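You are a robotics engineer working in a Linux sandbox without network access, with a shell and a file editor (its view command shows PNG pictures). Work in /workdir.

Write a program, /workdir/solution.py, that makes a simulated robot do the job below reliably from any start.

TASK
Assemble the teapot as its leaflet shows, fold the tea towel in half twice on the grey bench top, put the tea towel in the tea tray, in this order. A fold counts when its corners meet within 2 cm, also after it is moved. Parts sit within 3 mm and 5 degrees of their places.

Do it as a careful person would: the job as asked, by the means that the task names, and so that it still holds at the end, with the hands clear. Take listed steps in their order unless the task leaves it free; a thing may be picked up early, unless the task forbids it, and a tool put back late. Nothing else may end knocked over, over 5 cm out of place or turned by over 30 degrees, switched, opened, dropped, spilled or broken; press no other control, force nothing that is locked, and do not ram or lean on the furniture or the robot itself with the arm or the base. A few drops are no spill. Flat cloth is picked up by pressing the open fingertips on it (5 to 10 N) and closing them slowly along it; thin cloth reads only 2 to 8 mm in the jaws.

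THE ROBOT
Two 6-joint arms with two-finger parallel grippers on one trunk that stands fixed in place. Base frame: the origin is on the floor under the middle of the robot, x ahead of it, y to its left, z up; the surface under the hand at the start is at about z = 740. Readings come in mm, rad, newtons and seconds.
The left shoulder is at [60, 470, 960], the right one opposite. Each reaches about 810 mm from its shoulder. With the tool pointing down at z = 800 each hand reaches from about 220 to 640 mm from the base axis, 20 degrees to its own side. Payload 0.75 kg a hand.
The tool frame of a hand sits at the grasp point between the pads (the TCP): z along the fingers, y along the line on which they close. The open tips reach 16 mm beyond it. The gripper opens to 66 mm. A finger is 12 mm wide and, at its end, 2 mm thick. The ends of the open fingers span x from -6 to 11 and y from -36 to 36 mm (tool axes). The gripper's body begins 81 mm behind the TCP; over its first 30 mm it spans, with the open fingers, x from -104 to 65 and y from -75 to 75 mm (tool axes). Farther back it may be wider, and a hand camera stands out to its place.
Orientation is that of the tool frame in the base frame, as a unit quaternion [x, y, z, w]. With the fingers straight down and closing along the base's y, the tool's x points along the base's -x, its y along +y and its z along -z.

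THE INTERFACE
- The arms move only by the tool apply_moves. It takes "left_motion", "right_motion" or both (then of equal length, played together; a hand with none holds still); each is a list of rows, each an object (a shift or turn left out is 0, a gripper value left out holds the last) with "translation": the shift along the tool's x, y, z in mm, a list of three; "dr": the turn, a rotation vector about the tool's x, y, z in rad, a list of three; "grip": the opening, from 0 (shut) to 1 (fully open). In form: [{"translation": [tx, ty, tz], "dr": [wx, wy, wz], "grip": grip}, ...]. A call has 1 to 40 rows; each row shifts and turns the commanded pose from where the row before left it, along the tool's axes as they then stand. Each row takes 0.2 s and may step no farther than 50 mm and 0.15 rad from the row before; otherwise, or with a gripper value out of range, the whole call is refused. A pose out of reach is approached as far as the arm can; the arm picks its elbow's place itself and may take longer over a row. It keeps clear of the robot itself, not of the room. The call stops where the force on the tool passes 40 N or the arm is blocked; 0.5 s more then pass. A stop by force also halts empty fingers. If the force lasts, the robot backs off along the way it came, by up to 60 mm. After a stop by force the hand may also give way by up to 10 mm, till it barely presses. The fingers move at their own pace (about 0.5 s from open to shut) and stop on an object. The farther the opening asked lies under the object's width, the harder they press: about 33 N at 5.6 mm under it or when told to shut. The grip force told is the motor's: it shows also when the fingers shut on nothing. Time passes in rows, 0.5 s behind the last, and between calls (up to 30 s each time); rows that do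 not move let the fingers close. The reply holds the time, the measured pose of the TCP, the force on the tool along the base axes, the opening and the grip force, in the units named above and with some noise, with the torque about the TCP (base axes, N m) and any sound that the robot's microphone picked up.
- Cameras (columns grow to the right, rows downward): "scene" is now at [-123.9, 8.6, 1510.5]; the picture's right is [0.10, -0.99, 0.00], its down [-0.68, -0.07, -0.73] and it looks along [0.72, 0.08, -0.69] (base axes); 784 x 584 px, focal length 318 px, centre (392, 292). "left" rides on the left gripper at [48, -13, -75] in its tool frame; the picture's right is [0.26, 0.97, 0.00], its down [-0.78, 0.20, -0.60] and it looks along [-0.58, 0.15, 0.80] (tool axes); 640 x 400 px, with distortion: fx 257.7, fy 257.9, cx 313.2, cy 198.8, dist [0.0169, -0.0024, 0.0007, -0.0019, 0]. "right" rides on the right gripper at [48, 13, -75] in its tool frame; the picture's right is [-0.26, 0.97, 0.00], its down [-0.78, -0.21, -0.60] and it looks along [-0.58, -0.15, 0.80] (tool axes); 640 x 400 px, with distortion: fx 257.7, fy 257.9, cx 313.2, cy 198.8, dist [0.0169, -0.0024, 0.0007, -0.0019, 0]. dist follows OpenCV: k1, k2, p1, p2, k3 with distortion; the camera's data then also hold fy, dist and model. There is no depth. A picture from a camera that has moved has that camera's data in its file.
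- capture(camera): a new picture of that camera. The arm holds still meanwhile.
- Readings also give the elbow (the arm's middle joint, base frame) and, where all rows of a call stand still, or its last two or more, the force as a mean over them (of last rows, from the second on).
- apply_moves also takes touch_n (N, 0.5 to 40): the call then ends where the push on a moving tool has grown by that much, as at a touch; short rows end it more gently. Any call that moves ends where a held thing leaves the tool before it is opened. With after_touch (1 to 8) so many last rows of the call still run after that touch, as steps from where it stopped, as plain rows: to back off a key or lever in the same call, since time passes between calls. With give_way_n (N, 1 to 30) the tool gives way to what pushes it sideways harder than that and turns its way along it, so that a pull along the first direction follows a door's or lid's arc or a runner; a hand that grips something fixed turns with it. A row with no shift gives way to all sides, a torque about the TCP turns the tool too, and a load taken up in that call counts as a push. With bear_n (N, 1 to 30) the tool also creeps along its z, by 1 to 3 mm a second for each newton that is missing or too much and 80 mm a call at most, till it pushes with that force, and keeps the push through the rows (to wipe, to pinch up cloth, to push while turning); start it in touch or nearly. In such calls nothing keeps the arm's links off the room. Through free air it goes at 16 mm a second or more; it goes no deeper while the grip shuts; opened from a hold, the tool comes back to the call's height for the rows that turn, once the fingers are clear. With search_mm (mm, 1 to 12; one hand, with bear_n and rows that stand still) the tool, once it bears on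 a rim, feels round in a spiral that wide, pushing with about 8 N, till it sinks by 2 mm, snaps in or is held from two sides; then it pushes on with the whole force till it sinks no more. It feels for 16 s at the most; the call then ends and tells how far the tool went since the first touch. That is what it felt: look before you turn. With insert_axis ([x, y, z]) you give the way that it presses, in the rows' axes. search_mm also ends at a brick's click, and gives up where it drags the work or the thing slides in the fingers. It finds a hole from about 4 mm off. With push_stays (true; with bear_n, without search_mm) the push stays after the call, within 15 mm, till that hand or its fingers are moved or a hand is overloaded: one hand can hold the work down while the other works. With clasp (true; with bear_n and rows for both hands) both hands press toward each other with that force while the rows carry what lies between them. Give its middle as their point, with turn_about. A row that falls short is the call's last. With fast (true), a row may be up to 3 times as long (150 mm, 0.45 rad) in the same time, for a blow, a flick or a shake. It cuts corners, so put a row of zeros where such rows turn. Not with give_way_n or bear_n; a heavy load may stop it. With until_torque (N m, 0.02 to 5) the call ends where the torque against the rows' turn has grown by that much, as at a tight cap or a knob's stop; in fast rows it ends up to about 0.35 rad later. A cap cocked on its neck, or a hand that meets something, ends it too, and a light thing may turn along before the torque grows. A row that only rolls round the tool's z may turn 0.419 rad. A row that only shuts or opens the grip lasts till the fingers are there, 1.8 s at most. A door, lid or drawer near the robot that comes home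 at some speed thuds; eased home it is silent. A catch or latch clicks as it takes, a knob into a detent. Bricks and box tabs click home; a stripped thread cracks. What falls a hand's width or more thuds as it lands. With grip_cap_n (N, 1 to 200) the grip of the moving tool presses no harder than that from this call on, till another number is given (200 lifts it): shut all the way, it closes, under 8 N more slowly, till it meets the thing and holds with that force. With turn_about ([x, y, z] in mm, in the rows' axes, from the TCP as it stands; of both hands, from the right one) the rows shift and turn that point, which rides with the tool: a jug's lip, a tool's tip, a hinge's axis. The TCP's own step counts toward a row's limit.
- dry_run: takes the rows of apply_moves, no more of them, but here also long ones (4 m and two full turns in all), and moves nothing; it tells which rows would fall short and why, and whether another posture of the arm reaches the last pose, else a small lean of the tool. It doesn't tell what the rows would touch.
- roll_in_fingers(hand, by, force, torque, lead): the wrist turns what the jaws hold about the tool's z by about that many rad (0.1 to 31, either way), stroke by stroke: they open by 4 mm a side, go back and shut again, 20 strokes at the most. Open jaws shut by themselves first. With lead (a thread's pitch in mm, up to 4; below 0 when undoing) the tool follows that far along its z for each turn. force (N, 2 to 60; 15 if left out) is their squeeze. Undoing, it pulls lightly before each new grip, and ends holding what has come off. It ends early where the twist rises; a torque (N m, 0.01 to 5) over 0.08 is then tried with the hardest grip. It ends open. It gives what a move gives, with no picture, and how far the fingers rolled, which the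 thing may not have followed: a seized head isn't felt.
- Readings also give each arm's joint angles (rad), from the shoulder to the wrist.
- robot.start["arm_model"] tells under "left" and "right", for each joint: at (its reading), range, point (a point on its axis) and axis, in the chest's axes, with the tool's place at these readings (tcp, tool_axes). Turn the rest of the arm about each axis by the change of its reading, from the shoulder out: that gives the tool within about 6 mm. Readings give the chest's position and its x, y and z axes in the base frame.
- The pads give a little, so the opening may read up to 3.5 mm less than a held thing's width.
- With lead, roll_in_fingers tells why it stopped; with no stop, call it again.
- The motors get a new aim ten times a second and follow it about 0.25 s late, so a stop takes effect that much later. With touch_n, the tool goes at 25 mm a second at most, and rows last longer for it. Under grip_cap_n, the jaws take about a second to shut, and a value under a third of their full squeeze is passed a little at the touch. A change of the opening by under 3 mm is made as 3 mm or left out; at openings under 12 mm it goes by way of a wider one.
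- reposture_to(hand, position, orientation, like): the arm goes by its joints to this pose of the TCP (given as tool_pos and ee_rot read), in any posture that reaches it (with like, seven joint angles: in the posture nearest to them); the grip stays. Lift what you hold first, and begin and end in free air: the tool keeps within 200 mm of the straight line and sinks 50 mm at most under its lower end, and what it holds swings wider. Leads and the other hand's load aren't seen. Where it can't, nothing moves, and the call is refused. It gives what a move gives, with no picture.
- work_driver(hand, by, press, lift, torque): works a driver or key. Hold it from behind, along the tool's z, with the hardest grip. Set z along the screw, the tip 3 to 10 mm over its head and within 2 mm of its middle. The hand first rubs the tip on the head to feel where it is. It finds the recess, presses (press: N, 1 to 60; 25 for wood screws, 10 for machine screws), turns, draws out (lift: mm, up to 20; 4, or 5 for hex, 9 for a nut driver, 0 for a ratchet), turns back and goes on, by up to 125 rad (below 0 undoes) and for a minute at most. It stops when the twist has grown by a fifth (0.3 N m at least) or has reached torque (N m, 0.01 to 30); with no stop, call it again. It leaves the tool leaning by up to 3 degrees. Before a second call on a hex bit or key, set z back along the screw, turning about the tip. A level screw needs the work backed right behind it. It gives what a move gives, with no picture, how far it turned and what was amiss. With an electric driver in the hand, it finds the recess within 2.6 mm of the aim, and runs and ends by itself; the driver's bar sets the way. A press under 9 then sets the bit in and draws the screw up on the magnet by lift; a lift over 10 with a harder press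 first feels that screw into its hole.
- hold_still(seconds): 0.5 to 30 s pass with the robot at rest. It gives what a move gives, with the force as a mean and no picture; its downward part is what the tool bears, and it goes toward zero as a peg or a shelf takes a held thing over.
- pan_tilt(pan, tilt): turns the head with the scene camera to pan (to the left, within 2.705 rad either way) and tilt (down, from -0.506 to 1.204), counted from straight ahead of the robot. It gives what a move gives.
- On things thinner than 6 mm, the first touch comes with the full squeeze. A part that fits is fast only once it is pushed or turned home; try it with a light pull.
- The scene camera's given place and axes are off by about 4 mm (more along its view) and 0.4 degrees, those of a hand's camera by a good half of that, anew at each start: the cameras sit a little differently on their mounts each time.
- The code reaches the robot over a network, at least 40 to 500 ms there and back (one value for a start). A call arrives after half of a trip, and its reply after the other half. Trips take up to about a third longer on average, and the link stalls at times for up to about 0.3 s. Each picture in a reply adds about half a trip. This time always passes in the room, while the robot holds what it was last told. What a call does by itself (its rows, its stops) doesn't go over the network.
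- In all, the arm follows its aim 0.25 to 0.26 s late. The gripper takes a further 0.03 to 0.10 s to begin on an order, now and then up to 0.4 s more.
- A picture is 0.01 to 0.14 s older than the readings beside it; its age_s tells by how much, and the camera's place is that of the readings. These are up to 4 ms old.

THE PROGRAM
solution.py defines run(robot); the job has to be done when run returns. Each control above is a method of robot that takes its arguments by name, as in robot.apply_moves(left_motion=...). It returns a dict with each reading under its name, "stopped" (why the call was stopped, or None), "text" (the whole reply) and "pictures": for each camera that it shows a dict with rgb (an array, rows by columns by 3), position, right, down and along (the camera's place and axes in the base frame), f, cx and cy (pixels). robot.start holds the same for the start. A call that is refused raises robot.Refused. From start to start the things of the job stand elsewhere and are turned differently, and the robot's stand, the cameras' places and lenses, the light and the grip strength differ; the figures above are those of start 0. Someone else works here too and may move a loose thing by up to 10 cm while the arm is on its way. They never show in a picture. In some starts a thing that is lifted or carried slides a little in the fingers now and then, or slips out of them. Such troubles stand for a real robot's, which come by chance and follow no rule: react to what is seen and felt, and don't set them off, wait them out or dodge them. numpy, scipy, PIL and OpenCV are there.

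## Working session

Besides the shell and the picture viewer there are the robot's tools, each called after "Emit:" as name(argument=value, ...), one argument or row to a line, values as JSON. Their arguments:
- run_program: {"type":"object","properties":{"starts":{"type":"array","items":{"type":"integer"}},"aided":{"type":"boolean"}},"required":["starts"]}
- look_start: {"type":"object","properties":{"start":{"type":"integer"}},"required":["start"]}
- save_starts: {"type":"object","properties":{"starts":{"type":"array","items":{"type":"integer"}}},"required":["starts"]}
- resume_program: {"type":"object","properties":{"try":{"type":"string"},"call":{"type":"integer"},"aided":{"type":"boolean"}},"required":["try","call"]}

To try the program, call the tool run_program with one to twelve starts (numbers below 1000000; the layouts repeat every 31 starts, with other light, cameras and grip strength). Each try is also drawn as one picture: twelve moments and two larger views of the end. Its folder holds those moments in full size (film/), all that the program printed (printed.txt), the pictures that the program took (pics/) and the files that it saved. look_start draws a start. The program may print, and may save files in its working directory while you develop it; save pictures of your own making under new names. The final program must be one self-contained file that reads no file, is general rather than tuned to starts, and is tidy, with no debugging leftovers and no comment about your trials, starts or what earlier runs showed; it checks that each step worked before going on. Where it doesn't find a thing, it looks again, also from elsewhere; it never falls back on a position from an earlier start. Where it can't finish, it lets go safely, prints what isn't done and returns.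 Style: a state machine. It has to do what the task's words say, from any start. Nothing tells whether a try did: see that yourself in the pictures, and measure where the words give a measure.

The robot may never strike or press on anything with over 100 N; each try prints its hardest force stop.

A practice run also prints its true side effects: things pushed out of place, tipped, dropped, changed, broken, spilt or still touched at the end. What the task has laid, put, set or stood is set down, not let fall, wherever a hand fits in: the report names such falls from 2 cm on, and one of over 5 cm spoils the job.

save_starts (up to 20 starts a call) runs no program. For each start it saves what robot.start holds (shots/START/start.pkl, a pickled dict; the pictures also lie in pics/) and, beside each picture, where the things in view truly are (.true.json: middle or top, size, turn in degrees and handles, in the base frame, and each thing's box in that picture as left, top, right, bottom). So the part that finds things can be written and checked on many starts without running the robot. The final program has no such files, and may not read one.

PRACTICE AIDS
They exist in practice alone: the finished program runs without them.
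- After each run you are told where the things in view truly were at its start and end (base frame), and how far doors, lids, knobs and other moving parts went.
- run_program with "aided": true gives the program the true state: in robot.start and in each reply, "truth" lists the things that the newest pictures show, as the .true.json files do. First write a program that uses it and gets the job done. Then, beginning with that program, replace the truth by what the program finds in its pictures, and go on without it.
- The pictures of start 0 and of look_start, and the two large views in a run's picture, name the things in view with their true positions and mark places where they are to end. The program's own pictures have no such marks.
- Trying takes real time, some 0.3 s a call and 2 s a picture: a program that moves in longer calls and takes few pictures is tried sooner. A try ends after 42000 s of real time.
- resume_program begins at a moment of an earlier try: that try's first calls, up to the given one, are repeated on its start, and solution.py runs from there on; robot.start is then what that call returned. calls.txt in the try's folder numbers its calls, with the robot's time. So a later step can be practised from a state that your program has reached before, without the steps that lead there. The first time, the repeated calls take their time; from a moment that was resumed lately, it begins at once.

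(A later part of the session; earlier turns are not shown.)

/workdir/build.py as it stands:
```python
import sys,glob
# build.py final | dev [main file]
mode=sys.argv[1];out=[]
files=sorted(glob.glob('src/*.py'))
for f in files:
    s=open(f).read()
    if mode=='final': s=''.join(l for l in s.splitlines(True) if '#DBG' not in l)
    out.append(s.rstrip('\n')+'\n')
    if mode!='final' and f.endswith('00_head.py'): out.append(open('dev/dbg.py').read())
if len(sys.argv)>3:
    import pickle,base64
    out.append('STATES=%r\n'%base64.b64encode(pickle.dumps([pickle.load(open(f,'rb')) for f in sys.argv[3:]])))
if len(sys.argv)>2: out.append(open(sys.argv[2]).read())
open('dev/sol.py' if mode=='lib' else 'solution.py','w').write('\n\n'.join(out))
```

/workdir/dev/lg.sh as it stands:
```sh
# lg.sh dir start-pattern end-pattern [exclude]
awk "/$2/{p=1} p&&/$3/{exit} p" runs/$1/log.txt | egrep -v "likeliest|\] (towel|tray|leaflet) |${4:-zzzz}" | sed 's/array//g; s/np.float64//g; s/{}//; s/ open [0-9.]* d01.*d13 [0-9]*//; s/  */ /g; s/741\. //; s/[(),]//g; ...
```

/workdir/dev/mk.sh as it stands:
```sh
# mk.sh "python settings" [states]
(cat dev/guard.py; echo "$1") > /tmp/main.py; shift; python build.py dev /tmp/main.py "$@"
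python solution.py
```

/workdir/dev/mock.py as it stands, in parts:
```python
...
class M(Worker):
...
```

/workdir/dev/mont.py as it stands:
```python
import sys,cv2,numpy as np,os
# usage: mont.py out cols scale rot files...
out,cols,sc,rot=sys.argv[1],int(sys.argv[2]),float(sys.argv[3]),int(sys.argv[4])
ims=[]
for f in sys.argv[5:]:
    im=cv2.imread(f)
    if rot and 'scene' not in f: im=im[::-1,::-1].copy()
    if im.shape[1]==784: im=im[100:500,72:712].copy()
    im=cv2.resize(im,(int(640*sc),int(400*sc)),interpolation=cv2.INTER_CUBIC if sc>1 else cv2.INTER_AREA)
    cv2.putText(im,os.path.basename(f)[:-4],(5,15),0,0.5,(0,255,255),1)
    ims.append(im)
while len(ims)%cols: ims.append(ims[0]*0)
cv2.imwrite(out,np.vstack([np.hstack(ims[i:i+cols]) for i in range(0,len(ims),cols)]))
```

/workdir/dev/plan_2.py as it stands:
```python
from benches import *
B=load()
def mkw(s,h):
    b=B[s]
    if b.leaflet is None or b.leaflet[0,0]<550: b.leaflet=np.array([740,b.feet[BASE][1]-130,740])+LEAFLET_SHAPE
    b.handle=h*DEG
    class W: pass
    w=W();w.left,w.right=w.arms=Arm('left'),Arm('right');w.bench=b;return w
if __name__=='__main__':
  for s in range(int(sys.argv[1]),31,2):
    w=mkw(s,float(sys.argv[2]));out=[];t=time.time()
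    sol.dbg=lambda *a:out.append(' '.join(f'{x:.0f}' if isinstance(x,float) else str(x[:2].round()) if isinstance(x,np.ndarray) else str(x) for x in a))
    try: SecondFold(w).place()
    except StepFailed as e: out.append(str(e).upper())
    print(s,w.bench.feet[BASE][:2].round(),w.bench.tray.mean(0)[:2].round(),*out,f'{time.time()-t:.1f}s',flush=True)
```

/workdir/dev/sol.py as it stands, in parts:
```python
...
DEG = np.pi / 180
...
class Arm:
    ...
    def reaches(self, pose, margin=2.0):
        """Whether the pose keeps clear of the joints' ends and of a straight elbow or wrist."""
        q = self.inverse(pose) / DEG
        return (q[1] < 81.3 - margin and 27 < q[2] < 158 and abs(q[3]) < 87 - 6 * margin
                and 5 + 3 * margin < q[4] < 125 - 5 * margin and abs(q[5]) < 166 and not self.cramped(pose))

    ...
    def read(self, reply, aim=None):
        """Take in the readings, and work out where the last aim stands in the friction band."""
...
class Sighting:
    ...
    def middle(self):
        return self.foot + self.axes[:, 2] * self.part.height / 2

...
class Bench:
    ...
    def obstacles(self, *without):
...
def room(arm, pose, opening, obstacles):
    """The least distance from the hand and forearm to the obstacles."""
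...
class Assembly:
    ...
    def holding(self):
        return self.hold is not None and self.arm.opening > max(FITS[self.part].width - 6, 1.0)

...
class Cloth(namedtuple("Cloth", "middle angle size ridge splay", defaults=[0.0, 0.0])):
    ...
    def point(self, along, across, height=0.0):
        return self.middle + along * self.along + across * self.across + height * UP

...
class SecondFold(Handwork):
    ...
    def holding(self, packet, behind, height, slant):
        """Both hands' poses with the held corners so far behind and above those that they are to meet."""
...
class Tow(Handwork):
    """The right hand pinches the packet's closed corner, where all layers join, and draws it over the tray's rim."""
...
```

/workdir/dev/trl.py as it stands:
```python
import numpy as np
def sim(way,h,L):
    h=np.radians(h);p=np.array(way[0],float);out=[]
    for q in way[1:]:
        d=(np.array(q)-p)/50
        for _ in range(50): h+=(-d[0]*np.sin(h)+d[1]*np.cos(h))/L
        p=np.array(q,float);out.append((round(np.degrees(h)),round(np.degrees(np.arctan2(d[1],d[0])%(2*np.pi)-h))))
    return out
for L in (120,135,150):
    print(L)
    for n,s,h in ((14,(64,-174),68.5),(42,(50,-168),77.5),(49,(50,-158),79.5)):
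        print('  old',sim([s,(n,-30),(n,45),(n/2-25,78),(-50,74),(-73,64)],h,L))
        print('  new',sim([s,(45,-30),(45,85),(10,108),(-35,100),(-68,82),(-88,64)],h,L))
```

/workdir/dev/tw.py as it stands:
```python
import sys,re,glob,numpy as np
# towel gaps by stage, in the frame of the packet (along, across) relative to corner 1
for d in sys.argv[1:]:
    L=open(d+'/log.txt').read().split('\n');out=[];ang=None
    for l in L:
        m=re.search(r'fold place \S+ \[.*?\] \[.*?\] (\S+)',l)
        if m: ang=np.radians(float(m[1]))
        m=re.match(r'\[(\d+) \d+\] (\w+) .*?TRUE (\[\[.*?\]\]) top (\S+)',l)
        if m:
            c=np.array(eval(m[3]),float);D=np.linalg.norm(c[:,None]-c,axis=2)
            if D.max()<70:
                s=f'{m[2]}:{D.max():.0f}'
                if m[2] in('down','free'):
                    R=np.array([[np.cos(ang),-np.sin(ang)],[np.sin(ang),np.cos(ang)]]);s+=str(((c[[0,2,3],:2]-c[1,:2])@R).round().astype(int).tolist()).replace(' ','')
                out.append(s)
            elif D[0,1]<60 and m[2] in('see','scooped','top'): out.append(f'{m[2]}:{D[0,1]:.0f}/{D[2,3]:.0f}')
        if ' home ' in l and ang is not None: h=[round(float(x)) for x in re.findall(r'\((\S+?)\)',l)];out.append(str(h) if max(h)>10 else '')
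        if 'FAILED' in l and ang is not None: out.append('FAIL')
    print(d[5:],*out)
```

```bash
cd /workdir && cat > dev/towr.py <<'EOF'
from mock import *
for s in range(31):
    b=mkw(s,180).bench;w=M(b);t=Tow(w);B=t.berth
    H=[t.holding(B.point(*p),B.angle+k*DEG) for *p,k in t.WAY]
    print(s,B.middle[:2].round(),round(B.angle/DEG),[round(h[0]) for h in H],[int(w.right.reaches(h[1])) for h in H],[round(np.degrees(np.arccos(-h[1][1][2,2]))) for h in H],[round(room(w.right,h[1],4,b.obstacles())) for h in H])
EOF
python dev/towr.py; sh dev/mk.sh ""
```

```text
0 [ 435. -213.] 179 [80, 62, 66, 62, 54, 43] [1, 1, 1, 1, 1, 1] [5, 5, 5, 5, 5, 5] [63, 21, 20, 17, 14, 20]
1 [ 362. -237.] 175 [80, 62, 66, 62, 54, 43] [1, 1, 1, 1, 1, 1] [5, 5, 5, 5, 5, 5] [63, 21, 20, 17, 14, 20]
2 [ 397. -298.] 177 [80, 62, 66, 62, 54, 43] [1, 1, 1, 1, 1, 1] [5, 5, 5, 5, 5, 5] [63, 21, 20, 17, 14, 20]
3 [ 339. -379.] 178 [66, 62, 66, 62, 54, 43] [1, 1, 1, 1, 1, 1] [5, 5, 5, 5, 5, 5] [48, 21, 20, 17, 14, 20]
4 [ 334. -459.] 177 [62, 61, 66, 62, 54, 43] [1, 1, 1, 1, 1, 1] [5, 5, 5, 5, 5, 5] [43, 21, 20, 17, 14, 20]
5 [ 373. -316.] 179 [80, 62, 66, 62, 54, 43] [1, 1, 1, 1, 1, 1] [5, 5, 5, 5, 5, 5] [63, 21, 20, 17, 14, 20]
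6 [ 354. -297.] 177 [78, 62, 66, 62, 54, 43] [1, 1, 1, 1, 1, 1] [5, 5, 5, 5, 5, 5] [63, 21, 20, 17, 14, 20]
7 [ 382. -279.] -171 [80, 62, 66, 62, 54, 43] [1, 1, 1, 1, 1, 1] [5, 5, 5, 5, 5, 5] [63, 21, 20, 17, 14, 20]
8 [ 371. -353.] -178 [80, 62, 66, 62, 54, 43] [1, 1, 1, 1, 1, 1] [5, 5, 5, 5, 5, 5] [63, 21, 20, 17, 14, 20]
9 [ 384. -427.] 174 [80, 62, 66, 62, 54, 43] [1, 1, 1, 1, 1, 1] [5, 5, 5, 5, 5, 5] [63, 21, 20, 17, 14, 20]
10 [ 322. -326.] 180 [55, 57, 66, 62, 54, 43] [1, 1, 1, 1, 1, 1] [5, 5, 5, 5, 5, 5] [31, 21, 20, 17, 14, 20]
11 [ 335. -148.] 178 [63, 62, 66, 62, 54, 43] [1, 1, 1, 1, 1, 1] [5, 5, 5, 5, 5, 5] [44, 21, 20, 17, 14, 20]
12 [ 375. -272.] -177 [80, 62, 66, 62, 54, 43] [1, 1, 1, 1, 1, 1] [5, 5, 5, 5, 5, 5] [63, 21, 20, 17, 14, 20]
13 [ 391. -301.] 177 [80, 62, 66, 62, 54, 43] [1, 1, 1, 1, 1, 1] [5, 5, 5, 5, 5, 5] [63, 21, 20, 17, 14, 20]
14 [ 421. -378.] 179 [80, 62, 66, 62, 54, 43] [1, 1, 1, 1, 1, 1] [5, 5, 5, 5, 5, 5] [63, 21, 20, 17, 14, 20]
15 [ 341. -276.] -174 [68, 62, 66, 62, 54, 43] [1, 1, 1, 1, 1, 1] [5, 5, 5, 5, 5, 5] [50, 21, 20, 17, 14, 20]
16 [ 334. -352.] 172 [64, 55, 66, 62, 54, 43] [1, 1, 1, 1, 1, 1] [5, 5, 5, 5, 5, 5] [45, 21, 20, 17, 14, 20]
17 [ 390. -284.] -174 [80, 62, 66, 62, 54, 43] [1, 1, 1, 1, 1, 1] [5, 5, 5, 5, 5, 5] [63, 21, 20, 17, 14, 20]
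18 [ 369. -339.] 176 [80, 62, 66, 62, 54, 43] [1, 1, 1, 1, 1, 1] [5, 5, 5, 5, 5, 5] [63, 21, 20, 17, 14, 20]
19 [ 410. -398.] 161 [80, 62, 66, 62, 54, 43] [1, 1, 1, 1, 1, 1] [5, 5, 5, 5, 5, 5] [63, 21, 20, 17, 14, 20]
20 [ 380. -347.] 180 [80, 62, 66, 62, 54, 43] [1, 1, 1, 1, 1, 1] [5, 5, 5, 5, 5, 5] [63, 21, 20, 17, 14, 20]
21 [ 391. -238.] -166 [80, 62, 66, 62, 54, 43] [1, 1, 1, 1, 1, 1] [5, 5, 5, 5, 5, 5] [63, 21, 20, 17, 14, 20]
22 [ 403. -397.] -168 [80, 62, 66, 62, 54, 43] [1, 1, 1, 1, 1, 1] [5, 5, 5, 5, 5, 5] [63, 21, 20, 17, 14, 20]
23 [ 362. -394.] 179 [80, 62, 66, 62, 54, 43] [1, 1, 1, 1, 1, 1] [5, 5, 5, 5, 5, 5] [63, 21, 20, 17, 14, 20]
24 [ 401. -334.] 180 [80, 62, 66, 62, 54, 43] [1, 1, 1, 1, 1, 1] [5, 5, 5, 5, 5, 5] [63, 21, 20, 17, 14, 20]
25 [ 373. -267.] 170 [80, 62, 66, 62, 54, 43] [1, 1, 1, 1, 1, 1] [5, 5, 5, 5, 5, 5] [63, 21, 20, 17, 14, 20]
26 [ 354. -288.] -171 [78, 62, 66, 62, 54, 43] [1, 1, 1, 1, 1, 1] [5, 5, 5, 5, 5, 5] [60, 21, 20, 17, 14, 20]
27 [ 420. -364.] -178 [80, 62, 66, 62, 54, 43] [1, 1, 1, 1, 1, 1] [5, 5, 5, 5, 5, 5] [63, 21, 20, 17, 14, 20]
28 [ 334. -227.] -171 [63, 62, 66, 62, 54, 43] [1, 1, 1, 1, 1, 1] [5, 5, 5, 5, 5, 5] [41, 21, 20, 17, 14, 20]
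29 [ 349. -365.] 174 [74, 62, 66, 62, 54, 43] [1, 1, 1, 1, 1, 1] [5, 5, 5, 5, 5, 5] [58, 21, 20, 17, 14, 20]
30 [ 389. -402.] -177 [80, 62, 66, 62, 54, 43] [1, 1, 1, 1, 1, 1] [5, 5, 5, 5, 5, 5] [63, 21, 20, 17, 14, 20]
```

Emit:
run_program(
  starts=[221,236,238,240,250,251,258,259,267,269,276,277],
  aided=true,
)

```text
start 221: the program ran to its end; ended at 969 s after 482 calls; force stops 0; side effects: none; picture: runs/076_start221/film.png
truly, at the start (base frame, mm): teapot warmer base middle [432.0, 190.0, 746.0], turned -89.0 degrees; candle dish middle [567.0, -164.0, 746.0], turned 29.0 degrees; tealight middle [715.0, -225.0, 748.0], turned 146.0 degrees; warmer ring middle [574.0, 328.0, 762.0], turned -117.0 degrees; enamel teapot middle [272.0, 297.0, 786.0], turned -99.0 degrees; tea strainer middle [425.0, 456.0, 773.0], turned 54.0 degrees; teapot lid middle [606.0, -516.0, 756.0], turned 13.0 degrees; tea towel middle [353.0, -102.0, 741.0], its own corners [[182.0, -288.0, 741.0], [462.0, -322.0, 741.0], [516.0, 77.0, 741.0], [237.0, 110.0, 744.0]], 100% lying open; grey bench top top [550.0, -100.0, 740.0], turned -90.0 degrees; tray top [334.0, -459.0, 746.0], turned -93.0 degrees; tea tray middle [334.0, -459.0, 749.0], turned -93.0 degrees
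truly, at the end (base frame, mm): teapot warmer base middle [432.0, 190.0, 746.0], turned -89.0 degrees; warmer ring middle [431.0, 190.0, 768.0], turned -138.0 degrees; enamel teapot middle [432.0, 189.0, 831.0], turned 178.0 degrees; tea strainer middle [432.0, 190.0, 855.0], turned 19.0 degrees; teapot lid middle [431.0, 191.0, 897.0], turned 109.0 degrees; tea towel middle [343.0, -463.0, 750.0], its own corners [[258.0, -387.0, 748.0], [265.0, -386.0, 747.0], [250.0, -388.0, 750.0], [250.0, -386.0, 749.0]], 27% lying open; grey bench top top [550.0, -100.0, 740.0], turned -90.0 degrees; tray top [334.0, -459.0, 746.0], turned -93.0 degrees; tea tray middle [334.0, -459.0, 749.0], turned -93.0 degrees; notched panel middle [460.0, 925.0, 865.0], turned -90.0 degrees; bulb holder middle [260.0, 940.0, 752.0], turned -90.0 degrees; notched panel middle [460.0, 975.0, 865.0], turned -90.0 degrees
pick_part: stopped in row 6 (left hand): the held thing left the tool; the commanded pose is now the measured one
All done.

start 236: the program ran to its end; ended at 1062 s after 502 calls; force stops 0; side effects: none; picture: runs/076_start236/film.png
truly, at the start (base frame, mm): teapot warmer base middle [499.0, 242.0, 746.0], turned -80.0 degrees; candle dish middle [614.0, -101.0, 746.0], turned -106.0 degrees; tealight middle [628.0, -295.0, 748.0], turned -111.0 degrees; warmer ring middle [637.0, 284.0, 762.0], turned 87.0 degrees; enamel teapot middle [319.0, 336.0, 786.0], turned -93.0 degrees; tea strainer middle [518.0, 369.0, 773.0], turned 123.0 degrees; teapot lid middle [753.0, -448.0, 756.0], turned 83.0 degrees; tea towel middle [435.0, -49.0, 741.0], its own corners [[286.0, -254.0, 742.0], [568.0, -256.0, 741.0], [577.0, 147.0, 741.0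], [295.0, 149.0, 744.0]], 100% lying open; grey bench top top [600.0, -50.0, 740.0], turned -90.0 degrees; tray top [410.0, -398.0, 746.0], turned -109.0 degrees; tea tray middle [410.0, -398.0, 749.0], turned -109.0 degrees; notched panel middle [510.0, 975.0, 865.0], turned -90.0 degrees; bulb holder middle [310.0, 990.0, 752.0], turned -90.0 degrees; notched panel middle [510.0, 1025.0, 865.0], turned -90.0 degrees; clear panel middle [510.0, 1075.0, 865.0], turned 0.0 degrees
truly, at the end (base frame, mm): teapot warmer base middle [499.0, 242.0, 746.0], turned -80.0 degrees; warmer ring middle [499.0, 242.0, 768.0], turned 37.0 degrees; enamel teapot middle [498.0, 241.0, 831.0], turned 175.0 degrees; tea strainer middle [498.0, 241.0, 855.0], turned 167.0 degrees; teapot lid middle [497.0, 241.0, 897.0], turned 164.0 degrees; tea towel middle [410.0, -393.0, 750.0], its own corners [[340.0, -296.0, 748.0], [347.0, -297.0, 747.0], [345.0, -302.0, 752.0], [343.0, -298.0, 750.0]], 28% lying open; grey bench top top [600.0, -50.0, 740.0], turned -90.0 degrees; tray top [410.0, -398.0, 746.0], turned -109.0 degrees; tea tray middle [410.0, -398.0, 749.0], turned -109.0 degrees
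go_to_part: the lid is not where it was
All done.

start 238: the program ran to its end; ended at 1058 s after 486 calls; force stops 0; side effects: none; picture: runs/076_start238/film.png
truly, at the start (base frame, mm): teapot warmer base middle [476.0, 445.0, 746.0], turned -99.0 degrees; candle dish middle [668.0, -205.0, 746.0], turned 22.0 degrees; tealight middle [607.0, 69.0, 748.0], turned 16.0 degrees; warmer ring middle [620.0, 483.0, 762.0], turned -83.0 degrees; enamel teapot middle [326.0, 463.0, 786.0], turned -91.0 degrees; tea strainer middle [552.0, 617.0, 773.0], turned -90.0 degrees; teapot lid middle [630.0, -96.0, 756.0], turned 90.0 degrees; tea towel middle [398.0, 168.0, 741.0], its own corners [[251.0, -37.0, 741.0], [532.0, -38.0, 741.0], [538.0, 364.0, 741.0], [257.0, 365.0, 744.0]], 100% lying open; grey bench top top [600.0, 150.0, 740.0], turned -90.0 degrees; tray top [391.0, -238.0, 746.0], turned -76.0 degrees; tea tray middle [391.0, -238.0, 749.0], turned -76.0 degrees
truly, at the end (base frame, mm): teapot warmer base middle [476.0, 445.0, 746.0], turned -99.0 degrees; warmer ring middle [475.0, 445.0, 768.0], turned -86.0 degrees; enamel teapot middle [475.0, 446.0, 831.0], turned 179.0 degrees; tea strainer middle [475.0, 446.0, 855.0], turned -110.0 degrees; teapot lid middle [475.0, 445.0, 897.0], turned 177.0 degrees; tea towel middle [390.0, -237.0, 750.0], its own corners [[276.0, -204.0, 748.0], [281.0, -201.0, 747.0], [283.0, -196.0, 751.0], [281.0, -192.0, 750.0]], 28% lying open; grey bench top top [600.0, 150.0, 740.0], turned -90.0 degrees; tray top [391.0, -238.0, 746.0], turned -76.0 degrees
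All done.

start 240: the program ran to its end; ended at 996 s after 482 calls; force stops 0; side effects: none; picture: runs/076_start240/film.png
truly, at the start (base frame, mm): teapot warmer base middle [424.0, 310.0, 746.0], turned -90.0 degrees; candle dish middle [582.0, -335.0, 746.0], turned 115.0 degrees; tealight middle [579.0, -70.0, 748.0], turned 147.0 degrees; warmer ring middle [584.0, 316.0, 762.0], turned -6.0 degrees; enamel teapot middle [259.0, 318.0, 786.0], turned -95.0 degrees; tea strainer middle [342.0, 544.0, 773.0], turned 53.0 degrees; teapot lid middle [635.0, -236.0, 756.0], turned -71.0 degrees; tea towel middle [356.0, 18.0, 741.0], its own corners [[211.0, -189.0, 741.0], [492.0, -186.0, 741.0], [494.0, 216.0, 741.0], [213.0, 213.0, 743.0]], 100% lying open; grey bench top top [550.0, 0.0, 740.0], turned -90.0 degrees; tray top [362.0, -394.0, 746.0], turned -91.0 degrees; tea tray middle [362.0, -394.0, 749.0], turned -91.0 degrees; teapot leaflet middle [811.0, 149.0, 873.0], turned -91.0 degrees
truly, at the end (base frame, mm): teapot warmer base middle [424.0, 310.0, 746.0], turned -90.0 degrees; warmer ring middle [423.0, 310.0, 768.0], turned -12.0 degrees; enamel teapot middle [424.0, 311.0, 831.0], turned -180.0 degrees; tea strainer middle [424.0, 310.0, 855.0], turned 12.0 degrees; teapot lid middle [425.0, 311.0, 897.0], turned 9.0 degrees; tea towel middle [362.0, -388.0, 750.0], its own corners [[263.0, -323.0, 749.0], [268.0, -322.0, 747.0], [271.0, -318.0, 751.0], [269.0, -315.0, 749.0]], 27% lying open; grey bench top top [550.0, 0.0, 740.0], turned -90.0 degrees; tray top [362.0, -394.0, 746.0], turned -91.0 degrees; tea tray middle [362.0, -394.0, 749.0], turned -91.0 degrees
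All done.

start 250: the program ran to its end; ended at 906 s after 461 calls; force stops 0; side effects: none; picture: runs/076_start250/film.png
truly, at the start (base frame, mm): teapot warmer base middle [484.0, 341.0, 746.0], turned -87.0 degrees; candle dish middle [630.0, 104.0, 746.0], turned -5.0 degrees; tealight middle [766.0, -421.0, 748.0], turned 40.0 degrees; warmer ring middle [597.0, 519.0, 762.0], turned -150.0 degrees; enamel teapot middle [317.0, 376.0, 786.0], turned -82.0 degrees; tea strainer middle [444.0, 470.0, 773.0], turned -109.0 degrees; teapot lid middle [704.0, -249.0, 756.0], turned 31.0 degrees; tea towel middle [386.0, 44.0, 741.0], its own corners [[237.0, -160.0, 741.0], [518.0, -163.0, 741.0], [528.0, 239.0, 741.0], [247.0, 242.0, 744.0]], 100% lying open; grey bench top top [600.0, 50.0, 740.0], turned -90.0 degrees; tray top [397.0, -298.0, 746.0], turned -93.0 degrees; tea tray middle [397.0, -298.0, 749.0], turned -93.0 degrees
truly, at the end (base frame, mm): teapot warmer base middle [484.0, 341.0, 746.0], turned -87.0 degrees; warmer ring middle [485.0, 341.0, 768.0], turned -172.0 degrees; enamel teapot middle [485.0, 341.0, 831.0], turned 179.0 degrees; tea strainer middle [485.0, 341.0, 855.0], turned -80.0 degrees; teapot lid middle [484.0, 342.0, 897.0], turned 120.0 degrees; tea towel middle [394.0, -295.0, 750.0], its own corners [[299.0, -227.0, 748.0], [303.0, -226.0, 747.0], [303.0, -222.0, 751.0], [301.0, -220.0, 749.0]], 27% lying open; grey bench top top [600.0, 50.0, 740.0], turned -90.0 degrees; tray top [397.0, -298.0, 746.0], turned -93.0 degrees
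All done.

start 251: the program ran to its end; ended at 1037 s after 526 calls; force stops 0; side effects: none; picture: runs/076_start251/film.png
truly, at the start (base frame, mm): teapot warmer base middle [469.0, 262.0, 746.0], turned -93.0 degrees; candle dish middle [584.0, -47.0, 746.0], turned 97.0 degrees; tealight middle [566.0, -428.0, 748.0], turned -140.0 degrees; warmer ring middle [552.0, 451.0, 762.0], turned 77.0 degrees; enamel teapot middle [294.0, 294.0, 786.0], turned -110.0 degrees; tea strainer middle [593.0, 237.0, 773.0], turned 23.0 degrees; teapot lid middle [448.0, -572.0, 756.0], turned 2.0 degrees; tea towel middle [402.0, -69.0, 741.0], its own corners [[241.0, -263.0, 741.0], [521.0, -284.0, 741.0], [556.0, 117.0, 741.0], [276.0, 137.0, 743.0]], 100% lying open; grey bench top top [550.0, -50.0, 740.0], turned -90.0 degrees; tray top [339.0, -379.0, 746.0], turned -92.0 degrees; tea tray middle [339.0, -379.0, 749.0], turned -92.0 degrees
truly, at the end (base frame, mm): teapot warmer base middle [431.0, 228.0, 746.0], turned -94.0 degrees; warmer ring middle [432.0, 228.0, 768.0], turned 45.0 degrees; enamel teapot middle [431.0, 228.0, 831.0], turned -179.0 degrees; tea strainer middle [431.0, 229.0, 855.0], turned 14.0 degrees; teapot lid middle [432.0, 228.0, 897.0], turned 111.0 degrees; tea towel middle [359.0, -371.0, 750.0], its own corners [[273.0, -290.0, 749.0], [277.0, -291.0, 747.0], [277.0, -289.0, 751.0], [276.0, -287.0, 749.0]], 27% lying open; grey bench top top [550.0, -50.0, 740.0], turned -90.0 degrees; tray top [339.0, -379.0, 746.0], turned -92.0 degrees; tea tray middle [339.0, -379.0, 749.0], turned -92.0 degrees; notched panel middle [460.0, 975.0, 865.0], turned -90.0 degrees
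All done.

start 258: the program ran to its end; ended at 1128 s after 509 calls; force stops 0; side effects: none; picture: runs/076_start258/film.png
truly, at the start (base frame, mm): teapot warmer base middle [452.0, 294.0, 746.0], turned -59.0 degrees; candle dish middle [612.0, -87.0, 746.0], turned -159.0 degrees; tealight middle [538.0, -407.0, 748.0], turned 102.0 degrees; warmer ring middle [435.0, 462.0, 762.0], turned 16.0 degrees; enamel teapot middle [288.0, 416.0, 786.0], turned -89.0 degrees; tea strainer middle [619.0, 282.0, 773.0], turned -158.0 degrees; teapot lid middle [548.0, -303.0, 756.0], turned 25.0 degrees; tea towel middle [367.0, 10.0, 741.0], its own corners [[225.0, -199.0, 741.0], [506.0, -192.0, 741.0], [503.0, 210.0, 741.0], [221.0, 203.0, 744.0]], 100% lying open; grey bench top top [550.0, 0.0, 740.0], turned -90.0 degrees; tray top [322.0, -326.0, 746.0], turned -90.0 degrees; tea tray middle [322.0, -326.0, 749.0], turned -90.0 degrees
truly, at the end (base frame, mm): teapot warmer base middle [452.0, 294.0, 746.0], turned -59.0 degrees; warmer ring middle [451.0, 294.0, 768.0], turned -12.0 degrees; enamel teapot middle [452.0, 295.0, 831.0], turned 179.0 degrees; tea strainer middle [452.0, 295.0, 855.0], turned -165.0 degrees; teapot lid middle [452.0, 296.0, 897.0], turned 129.0 degrees; tea towel middle [359.0, -334.0, 750.0], its own corners [[262.0, -272.0, 748.0], [265.0, -271.0, 747.0], [264.0, -271.0, 752.0], [255.0, -272.0, 750.0]], 27% lying open; grey bench top top [550.0, 0.0, 740.0], turned -90.0 degrees; tray top [331.0, -329.0, 746.0], turned -90.0 degrees
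go_to_part: the lid is not where it was
All done.

start 259: the program ran to its end; ended at 1061 s after 492 calls; force stops 0; side effects: none; picture: runs/076_start259/film.png
truly, at the start (base frame, mm): teapot warmer base middle [525.0, 490.0, 746.0], turned -65.0 degrees; candle dish middle [544.0, -56.0, 746.0], turned -173.0 degrees; tealight middle [623.0, 127.0, 748.0], turned 75.0 degrees; warmer ring middle [615.0, 712.0, 762.0], turned 11.0 degrees; enamel teapot middle [253.0, 528.0, 786.0], turned 76.0 degrees; tea strainer middle [481.0, 635.0, 773.0], turned 27.0 degrees; teapot lid middle [471.0, -335.0, 756.0], turned -98.0 degrees; tea towel middle [385.0, 201.0, 741.0], its own corners [[236.0, -4.0, 742.0], [518.0, -6.0, 741.0], [527.0, 397.0, 741.0], [245.0, 399.0, 744.0]], 100% lying open; grey bench top top [550.0, 200.0, 740.0], turned -90.0 degrees; tray top [335.0, -148.0, 746.0], turned -92.0 degrees; tea tray middle [335.0, -148.0, 749.0], turned -92.0 degrees
truly, at the end (base frame, mm): teapot warmer base middle [525.0, 490.0, 746.0], turned -65.0 degrees; warmer ring middle [524.0, 490.0, 768.0], turned -38.0 degrees; enamel teapot middle [525.0, 491.0, 831.0], turned 7.0 degrees; tea strainer middle [526.0, 491.0, 855.0], turned 8.0 degrees; teapot lid middle [526.0, 491.0, 897.0], turned -3.0 degrees; tea towel middle [347.0, -143.0, 750.0], its own corners [[249.0, -74.0, 749.0], [253.0, -76.0, 747.0], [258.0, -73.0, 752.0], [257.0, -70.0, 751.0]], 27% lying open; grey bench top top [550.0, 200.0, 740.0], turned -90.0 degrees; tray top [335.0, -148.0, 746.0], turned -92.0 degrees
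All done.

start 267: the program ran to its end; ended at 1043 s after 523 calls; force stops 0; side effects: none; picture: runs/076_start267/film.png
truly, at the start (base frame, mm): teapot warmer base middle [499.0, 242.0, 746.0], turned -80.0 degrees; candle dish middle [614.0, -101.0, 746.0], turned -106.0 degrees; tealight middle [628.0, -295.0, 748.0], turned -111.0 degrees; warmer ring middle [637.0, 284.0, 762.0], turned 87.0 degrees; enamel teapot middle [319.0, 336.0, 786.0], turned -93.0 degrees; tea strainer middle [518.0, 369.0, 773.0], turned 123.0 degrees; teapot lid middle [753.0, -448.0, 756.0], turned 83.0 degrees; tea towel middle [435.0, -49.0, 741.0], its own corners [[286.0, -254.0, 742.0], [568.0, -256.0, 741.0], [577.0, 147.0, 741.0], [295.0, 149.0, 744.0]], 100% lying open; grey bench top top [600.0, -50.0, 740.0], turned -90.0 degrees; tray top [410.0, -398.0, 746.0], turned -109.0 degrees; tea tray middle [410.0, -398.0, 749.0], turned -109.0 degrees
truly, at the end (base frame, mm): teapot warmer base middle [499.0, 242.0, 746.0], turned -80.0 degrees; warmer ring middle [500.0, 241.0, 768.0], turned 35.0 degrees; enamel teapot middle [500.0, 242.0, 831.0], turned 179.0 degrees; tea strainer middle [499.0, 242.0, 855.0], turned 167.0 degrees; teapot lid middle [498.0, 242.0, 897.0], turned 167.0 degrees; tea towel middle [410.0, -398.0, 750.0], its own corners [[339.0, -304.0, 749.0], [342.0, -306.0, 747.0], [344.0, -302.0, 751.0], [344.0, -300.0, 749.0]], 28% lying open; grey bench top top [600.0, -50.0, 740.0], turned -90.0 degrees; tray top [410.0, -398.0, 746.0], turned -109.0 degrees; tea tray middle [410.0, -398.0, 749.0], turned -109.0 degrees
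seat_part: stopped in row 7 (left hand): the held thing left the tool; the commanded pose is now the measured one
pick_part: stopped in row 6 (right hand): the held thing left the tool; the commanded pose is now the measured one
All done.

start 269: the program ran to its end; ended at 930 s after 469 calls; force stops 0; side effects: none; picture: runs/076_start269/film.png
truly, at the start (base frame, mm): teapot warmer base middle [476.0, 445.0, 746.0], turned -99.0 degrees; candle dish middle [668.0, -205.0, 746.0], turned 22.0 degrees; tealight middle [607.0, 69.0, 748.0], turned 16.0 degrees; warmer ring middle [620.0, 483.0, 762.0], turned -83.0 degrees; enamel teapot middle [326.0, 463.0, 786.0], turned -91.0 degrees; tea strainer middle [552.0, 617.0, 773.0], turned -90.0 degrees; teapot lid middle [630.0, -96.0, 756.0], turned 90.0 degrees; tea towel middle [398.0, 168.0, 741.0], its own corners [[251.0, -37.0, 741.0], [532.0, -38.0, 741.0], [538.0, 364.0, 741.0], [257.0, 365.0, 744.0]], 100% lying open; grey bench top top [600.0, 150.0, 740.0], turned -90.0 degrees; tray top [391.0, -238.0, 746.0], turned -76.0 degrees; tea tray middle [391.0, -238.0, 749.0], turned -76.0 degrees
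truly, at the end (base frame, mm): teapot warmer base middle [476.0, 445.0, 746.0], turned -99.0 degrees; warmer ring middle [475.0, 445.0, 768.0], turned -85.0 degrees; enamel teapot middle [475.0, 445.0, 831.0], turned -178.0 degrees; tea strainer middle [475.0, 445.0, 855.0], turned -109.0 degrees; teapot lid middle [475.0, 445.0, 897.0], turned 174.0 degrees; tea towel middle [391.0, -234.0, 750.0], its own corners [[276.0, -196.0, 748.0], [282.0, -194.0, 747.0], [286.0, -192.0, 752.0], [284.0, -189.0, 751.0]], 28% lying open; grey bench top top [600.0, 150.0, 740.0], turned -90.0 degrees; tray top [391.0, -238.0, 746.0], turned -76.0 degrees
All done.

start 276: the program ran to its end; ended at 971 s after 482 calls; force stops 0; side effects: none; picture: runs/076_start276/film.png
truly, at the start (base frame, mm): teapot warmer base middle [443.0, 390.0, 746.0], turned -92.0 degrees; candle dish middle [600.0, -28.0, 746.0], turned -110.0 degrees; tealight middle [597.0, -396.0, 748.0], turned -1.0 degrees; warmer ring middle [582.0, 421.0, 762.0], turned -88.0 degrees; enamel teapot middle [293.0, 477.0, 786.0], turned -86.0 degrees; tea strainer middle [531.0, 545.0, 773.0], turned 100.0 degrees; teapot lid middle [699.0, -269.0, 756.0], turned 53.0 degrees; tea towel middle [399.0, 96.0, 741.0], its own corners [[251.0, -108.0, 741.0], [532.0, -111.0, 741.0], [541.0, 291.0, 741.0], [260.0, 294.0, 744.0]], 100% lying open; grey bench top top [550.0, 100.0, 740.0], turned -90.0 degrees; tray top [334.0, -227.0, 746.0], turned -81.0 degrees; tea tray middle [334.0, -227.0, 749.0], turned -81.0 degrees
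truly, at the end (base frame, mm): teapot warmer base middle [443.0, 390.0, 746.0], turned -92.0 degrees; warmer ring middle [443.0, 390.0, 768.0], turned -91.0 degrees; enamel teapot middle [443.0, 390.0, 831.0], turned -180.0 degrees; tea strainer middle [443.0, 390.0, 855.0], turned 79.0 degrees; teapot lid middle [443.0, 390.0, 897.0], turned 147.0 degrees; tea towel middle [352.0, -220.0, 750.0], its own corners [[250.0, -156.0, 751.0], [255.0, -156.0, 747.0], [262.0, -154.0, 752.0], [259.0, -152.0, 751.0]], 27% lying open; grey bench top top [550.0, 100.0, 740.0], turned -90.0 degrees; tray top [334.0, -227.0, 746.0], turned -81.0 degrees
All done.

start 277: the program ran to its end; ended at 962 s after 478 calls; force stops 0; side effects: none; picture: runs/076_start277/film.png
truly, at the start (base frame, mm): teapot warmer base middle [494.0, 287.0, 746.0], turned -112.0 degrees; candle dish middle [578.0, -11.0, 746.0], turned -165.0 degrees; tealight middle [564.0, -514.0, 748.0], turned -125.0 degrees; warmer ring middle [549.0, 498.0, 762.0], turned 95.0 degrees; enamel teapot middle [268.0, 342.0, 786.0], turned 77.0 degrees; tea strainer middle [413.0, 457.0, 773.0], turned 2.0 degrees; teapot lid middle [755.0, -283.0, 756.0], turned 162.0 degrees; tea towel middle [371.0, -23.0, 741.0], its own corners [[225.0, -229.0, 741.0], [506.0, -228.0, 741.0], [511.0, 173.0, 741.0], [230.0, 173.0, 744.0]], 100% lying open; grey bench top top [550.0, 0.0, 740.0], turned -90.0 degrees; tray top [349.0, -365.0, 746.0], turned -96.0 degrees; tea tray middle [349.0, -365.0, 749.0], turned -96.0 degrees
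truly, at the end (base frame, mm): teapot warmer base middle [494.0, 287.0, 746.0], turned -112.0 degrees; warmer ring middle [492.0, 288.0, 768.0], turned 68.0 degrees; enamel teapot middle [493.0, 288.0, 831.0], turned 1.0 degrees; tea strainer middle [493.0, 288.0, 855.0], turned -18.0 degrees; teapot lid middle [493.0, 288.0, 897.0], turned -62.0 degrees; tea towel middle [353.0, -365.0, 750.0], its own corners [[260.0, -292.0, 748.0], [264.0, -291.0, 747.0], [265.0, -289.0, 751.0], [265.0, -286.0, 749.0]], 27% lying open; grey bench top top [550.0, 0.0, 740.0], turned -90.0 degrees; tray top [349.0, -365.0, 746.0], turned -96.0 degrees; tea tray middle [349.0, -365.0, 749.0], turned -96.0 degrees
All done.
```

```bash
cd /workdir; python dev/tw.py runs/076*; python dev/tw3.py runs/076* | awk '{print $1,$2,$3,$(NF-2),$(NF-1),$NF}'; grep -h "towing\|towed" runs/076*/log.txt | sed 's/.*top/top/' | awk '{print $NF}' | tr '\n' ' '; python dev/mont.py /tmp/m.png 4 0.75 0 $(for r in runs/076*; do ls $r/s*right_loose.png | tail -1; done)
```

```text
076_start221 see:7/10 see:6/10 scooped:10/7 top:9/9 down:40[[9,0],[-7,4],[-6,3]] low:40 open:29 free:15[[9,0],[14,0],[15,1]] see:15 see:14 shut:15 pinched:15 lifted:15 towing:14 towed:15 loose:15 see:15 [32, 33, 27, 19]
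076_start236 see:8/10 see:7/10 scooped:7/10 top:7/13 down:46[[7,-1],[-14,4],[-9,5]] low:46 open:26 free:7[[7,-1],[2,-2],[3,-1]] see:7 see:7 shut:8 pinched:8 lifted:8 towing:9 towed:9 loose:9 see:9 [3, 18, 49, 19] see:9 [26, 28, 38, 30]
076_start238 see:7/11 see:7/11 scooped:8/8 top:8/9 down:56[[8,-2],[-17,1],[-14,0]] low:55 open:29 free:14[[8,-2],[-5,-9],[-4,-11]] see:14 see:14 shut:14 pinched:14 lifted:13 towing:12 towed:12 loose:12 see:12 [2, 22, 46, 16] see:13 [31, 34, 32, 29]
076_start240 see:6/9 see:7/10 scooped:6/8 top:6/10 down:47[[5,-2],[-18,-3],[-15,-2]] low:47 open:22 free:12[[5,-2],[-5,-9],[-2,-9]] see:12 see:13 shut:12 pinched:12 lifted:11 towing:10 towed:14 loose:14 see:14 [3, 12, 46, 24] see:10 [30, 28, 35, 33]
076_start250 see:6/8 see:6/10 scooped:5/7 top:5/9 down:48[[4,-1],[-14,-2],[-9,0]] low:47 open:25 free:11[[4,-1],[1,-10],[3,-10]] see:11 see:10 see:10 shut:10 pinched:10 lifted:9 towing:9 towed:7 loose:8 see:8 [3, 16, 46, 21] see:7 [32, 32, 34, 32]
076_start251 see:8/11 see:8/13 scooped:8/6 top:8/10 down:47[[6,-4],[-13,-2],[-9,-1]] low:46 open:23 free:9[[7,-3],[2,-8],[4,-7]] see:9 see:9 shut:7 pinched:7 lifted:7 towing:6 towed:5 loose:5 see:5 [12, 15, 38, 24]
076_start258 see:6/11 see:7/11 scooped:5/8 top:5/11 down:44[[4,-1],[-5,4],[-2,1]] low:45 open:20 free:13[[5,-2],[9,-5],[11,-4]] see:13 see:12 shut:13 pinched:13 lifted:11 towing:10 towed:9 loose:10 see:10 [22, 45, 21, 18]
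076_start259 see:9/10 see:8/11 scooped:8/9 top:8/11 down:46[[5,-5],[-15,-4],[-12,-1]] low:46 open:18 free:13[[5,-5],[-6,-11],[-4,-10]] see:13 see:13 shut:11 pinched:11 lifted:11 towing:10 towed:15 loose:15 see:15 [12, 8, 33, 22] see:10 [29, 28, 35, 32]
076_start267 see:8/12 see:8/12 scooped:5/8 top:5/11 down:49[[3,-3],[-17,-1],[-13,-1]] low:49 open:19 free:9[[3,-3],[-3,-8],[-1,-9]] see:9 see:10 shut:8 pinched:8 lifted:9 towing:7 towed:7 loose:7 see:7 [5, 24, 42, 18] see:7 [30, 34, 32, 28]
076_start269 see:7/10 see:7/12 scooped:7/8 top:8/8 down:50[[8,-2],[-14,2],[-11,2]] low:50 open:31 free:11[[8,-2],[-2,-5],[-2,-8]] see:11 see:11 shut:11 pinched:11 lifted:11 towing:11 towed:11 loose:11 see:11 [-9, 2, 48, 18] see:11 [32, 33, 33, 33]
076_start276 see:8/12 see:8/12 scooped:8/9 top:7/8 down:53[[6,-3],[-19,4],[-17,3]] low:53 open:21 free:15[[6,-3],[-7,-9],[-5,-10]] see:15 see:14 shut:14 pinched:14 lifted:15 towing:14 towed:12 loose:12 see:12 [25, 16, 23, 19]
076_start277 see:6/10 see:7/9 scooped:5/7 top:6/8 down:52[[5,-2],[-17,-1],[-11,1]] low:51 open:31 free:9[[5,-2],[-1,-8],[-1,-8]] see:9 see:9 shut:8 pinched:8 lifted:9 towing:8 towed:7 loose:7 see:7 [7, 25, 42, 22] see:8 [27, 31, 35, 29]
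076_start221 pre[[9,1],[14,-2],[13,-1]] w3.2 loose[[-2,1],[1,3],[1,5]]174 see[[-2,1],[1,3],[1,5]] =15
076_start236 pre[[7,-1],[3,-1],[2,-2]] w4.2 loose[[-1,2],[0,4],[-2,8]]153 see[[-1,2],[0,4],[-2,8]] =9
076_start238 pre[[7,-1],[-3,-10],[-4,-8]] w4.0 loose[[-1,1],[1,1],[1,4]]187 see[[-1,1],[1,1],[1,4]] =12
076_start240 pre[[5,-1],[-2,-9],[-4,-9]] w5.9 loose[[1,1],[1,4],[1,5]]169 see[[1,1],[1,4],[1,5]] =14
076_start250 pre[[4,0],[4,-9],[2,-8]] w4.9 loose[[0,2],[-1,3],[-2,4]]169 see[[0,2],[-1,3],[-2,4]] =8
076_start251 pre[[7,-3],[4,-7],[3,-7]] w4.3 loose[[-2,2],[-2,3],[-2,5]]170 see[[-2,2],[-2,3],[-2,5]] =5
076_start258 pre[[5,-1],[12,-3],[8,-1]] w2.3 loose[[-2,2],[-2,4],[-7,1]]181 see[[-2,2],[-2,4],[-7,1]] =10
076_start259 pre[[5,-4],[-4,-9],[-5,-11]] w4.8 loose[[-1,2],[-1,5],[0,8]]166 see[[-1,2],[-1,5],[0,8]] =15
076_start267 pre[[4,-2],[0,-9],[-2,-9]] w4.9 loose[[0,2],[1,3],[2,4]]155 see[[0,2],[1,3],[2,4]] =7
076_start269 pre[[7,-1],[-1,-8],[-2,-5]] w3.8 loose[[0,3],[-1,4],[-1,3]]180 see[[0,3],[-1,4],[-1,3]] =11
076_start276 pre[[6,-3],[-4,-10],[-6,-9]] w8.1 loose[[-1,3],[0,6],[-1,7]]180 see[[-1,3],[0,6],[-1,7]] =12
076_start277 pre[[6,-1],[0,-9],[0,-7]] w4.6 loose[[-2,2],[0,3],[0,5]]168 see[[-2,2],[0,3],[0,5]] =7
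2.9)] 2.9)] 3.8)] 3.8)] 4.0)] 4.0)] 3.6)] 4.0)] 4.6)] 4.3)] 4.3)] 4.3)] 2.3)] 2.3)] 4.0)] 4.0)] 4.6)] 4.6)] 3.6)] 3.6)] 7.3)] 3.5)] 4.2)] 4.2)] 
```

View /tmp/m.png

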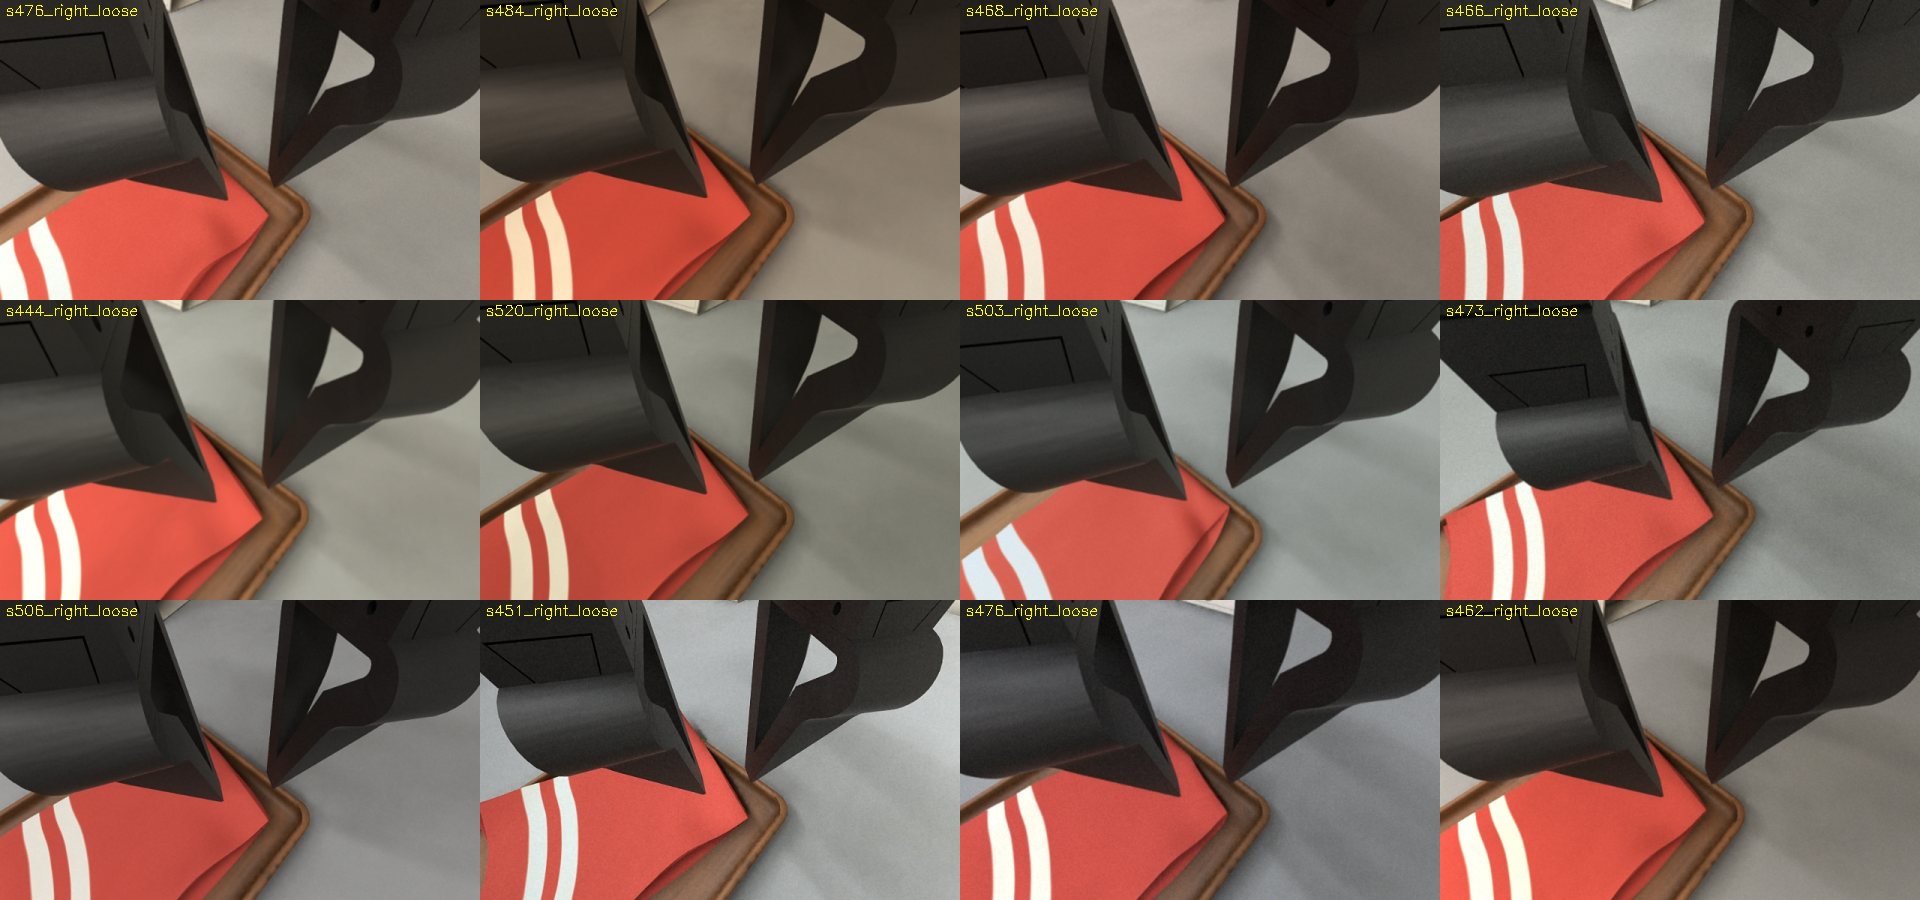

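```bash
cd /workdir && python - <<'EOF'
exec(open('dev/trl.py').read().split('for L in')[0])
for L in (165,175):
    print(sim([(55,-165),(55,-30),(55,80),(25,108),(-25,104),(-64,84),(-88,62)],75,L))
    print(sim([(55,-165),(60,-30),(65,90),(35,120),(-15,114),(-55,88),(-81,60)],75,L))
EOF
sh dev/lg.sh 076_start258 "STATE put_in_tray" "check_result" | cut -c1-260; grep -n "tray" runs/076_start258/log.txt | cut -c1-60,200-330 | head -20; cat dev/dbg.py | sed -n 1,200p | grep -n "def dbg_snap" -A18
```

```text
[(83, 7), (87, 3), (97, 40), (114, 71), (129, 78), (140, 82)]
[(82, 6), (85, 3), (95, 40), (113, 74), (129, 84), (142, 85)]
[(83, 7), (86, 4), (96, 41), (112, 72), (126, 81), (137, 85)]
[(82, 6), (85, 3), (95, 40), (111, 76), (126, 87), (139, 88)]
480 STATE put_in_tray
484 corner -1 1 0.91 [ 307 -183 ] moved [-7. -4.9] 0.00 true-seen []
490 pressed [[ 0.  -0.4 -0.7] [-4.7 -5.4 12.1]]
492 shut [2.3] TRUE [[388 40 742] [389 35 741] [388 38 746] [387 47 744]] top 772 sides [199 138 180 120] 
493 pinched TRUE [[388 40 742] [389 35 741] [388 38 746] [387 47 744]] top 772 sides [199 138 180 120] [[ 322  -151 744 ] 2.3]
495 lifted TRUE [[389 37 742] [390 33 741] [389 36 746] [389 44 744]] top 782 sides [201 137 180 122] [[ 319  -152 774] 2.3]
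498 towing TRUE [[309 -202 765] [311 -204 764] [312 -204 770] [307 -196 767]] top 786 sides [200 131 170 135] [[ 289  -405  778] 2.3]
500 towed TRUE [[256 -269 748] [258 -268 747] [258 -267 752] [249 -268 750]] top 773 sides [131 198 136 176] [[ 432 -387 756] 2.3]
503 loose TRUE [[262 -272 748] [265 -271 747] [264 -271 752] [255 -272 750]] top 772 sides [133 200 136 194] [[ 441  -391 814] 23.7]
503 STATE look_at_towel
507 see TRUE [[262 -272 748] [265 -271 747] [264 -271 752] [255 -272 750]] top 772 sides [133 200 136 194] []
507 around teapot 0.65 [450 294 785 ] 0.00 38.87 TRUE [452 295 831] z [785 877] tilt 0 yaw 179
507 SEE [ 360 -337] 1.64 [215 144] 0.94
507 home [21.852552414303148 44.82473042955109 21.234187123527885 17.849790472906964]
3:[4 9] tray [ 343.  -328.5  754. ] 89.50 0.55
21:[108 254] tray [ 346.  -325.5  754. ] 89.60 0.55
159:[314 684] tray [ 346.  -325.5  754. ] 89.60 0.54
195:[365 796] tray [ 346.  -325.5  754. ] 89.50 0.53
220:[401 871] tray [ 346.  -325.5  754. ] 89.50 0.54
234:[416 917] tray [ 346.  -325.5  754. ] 89.50 0.53
265:[465 1024] tray [ 346.  -325.5  754. ] 89.50 0.54
277:[479 1068] tray [ 346.  -325.5  754. ] 89.50 0.53
282:[480 1068] STATE put_in_tray
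293:[506 1124] tray [ 346.  -328.5  754. ] 89.95 0.50
301:[509 1127] tray [ 347.5 -328.5  754. ] 89.95 0.50
117:def dbg_snap(w, cams, name):
118-    from PIL import Image
119-    for cam in cams.split():
120-        im = w.picture(cam)["rgb"]
121-        Image.fromarray(im if cam == "scene" else im[::-1, ::-1]).save(f"s{_ST['n']:03d}_{cam}_{name}.png")
122-    dbg(name, dbg_true("towel"), [(tips_of(a.pose), a.opening) for a in w.arms if a.pose[0][2] < 1020])
123-
124-
125-def dbg_variant(n):
126-    import os, re
127-    m = re.search(r"start(\d+)", os.getcwd())
128-    k = int(m[1]) if m else int.from_bytes(os.urandom(1))
129-    if m: dbg("VARIANT", k % n, os.getcwd())
130-    return k % n
```

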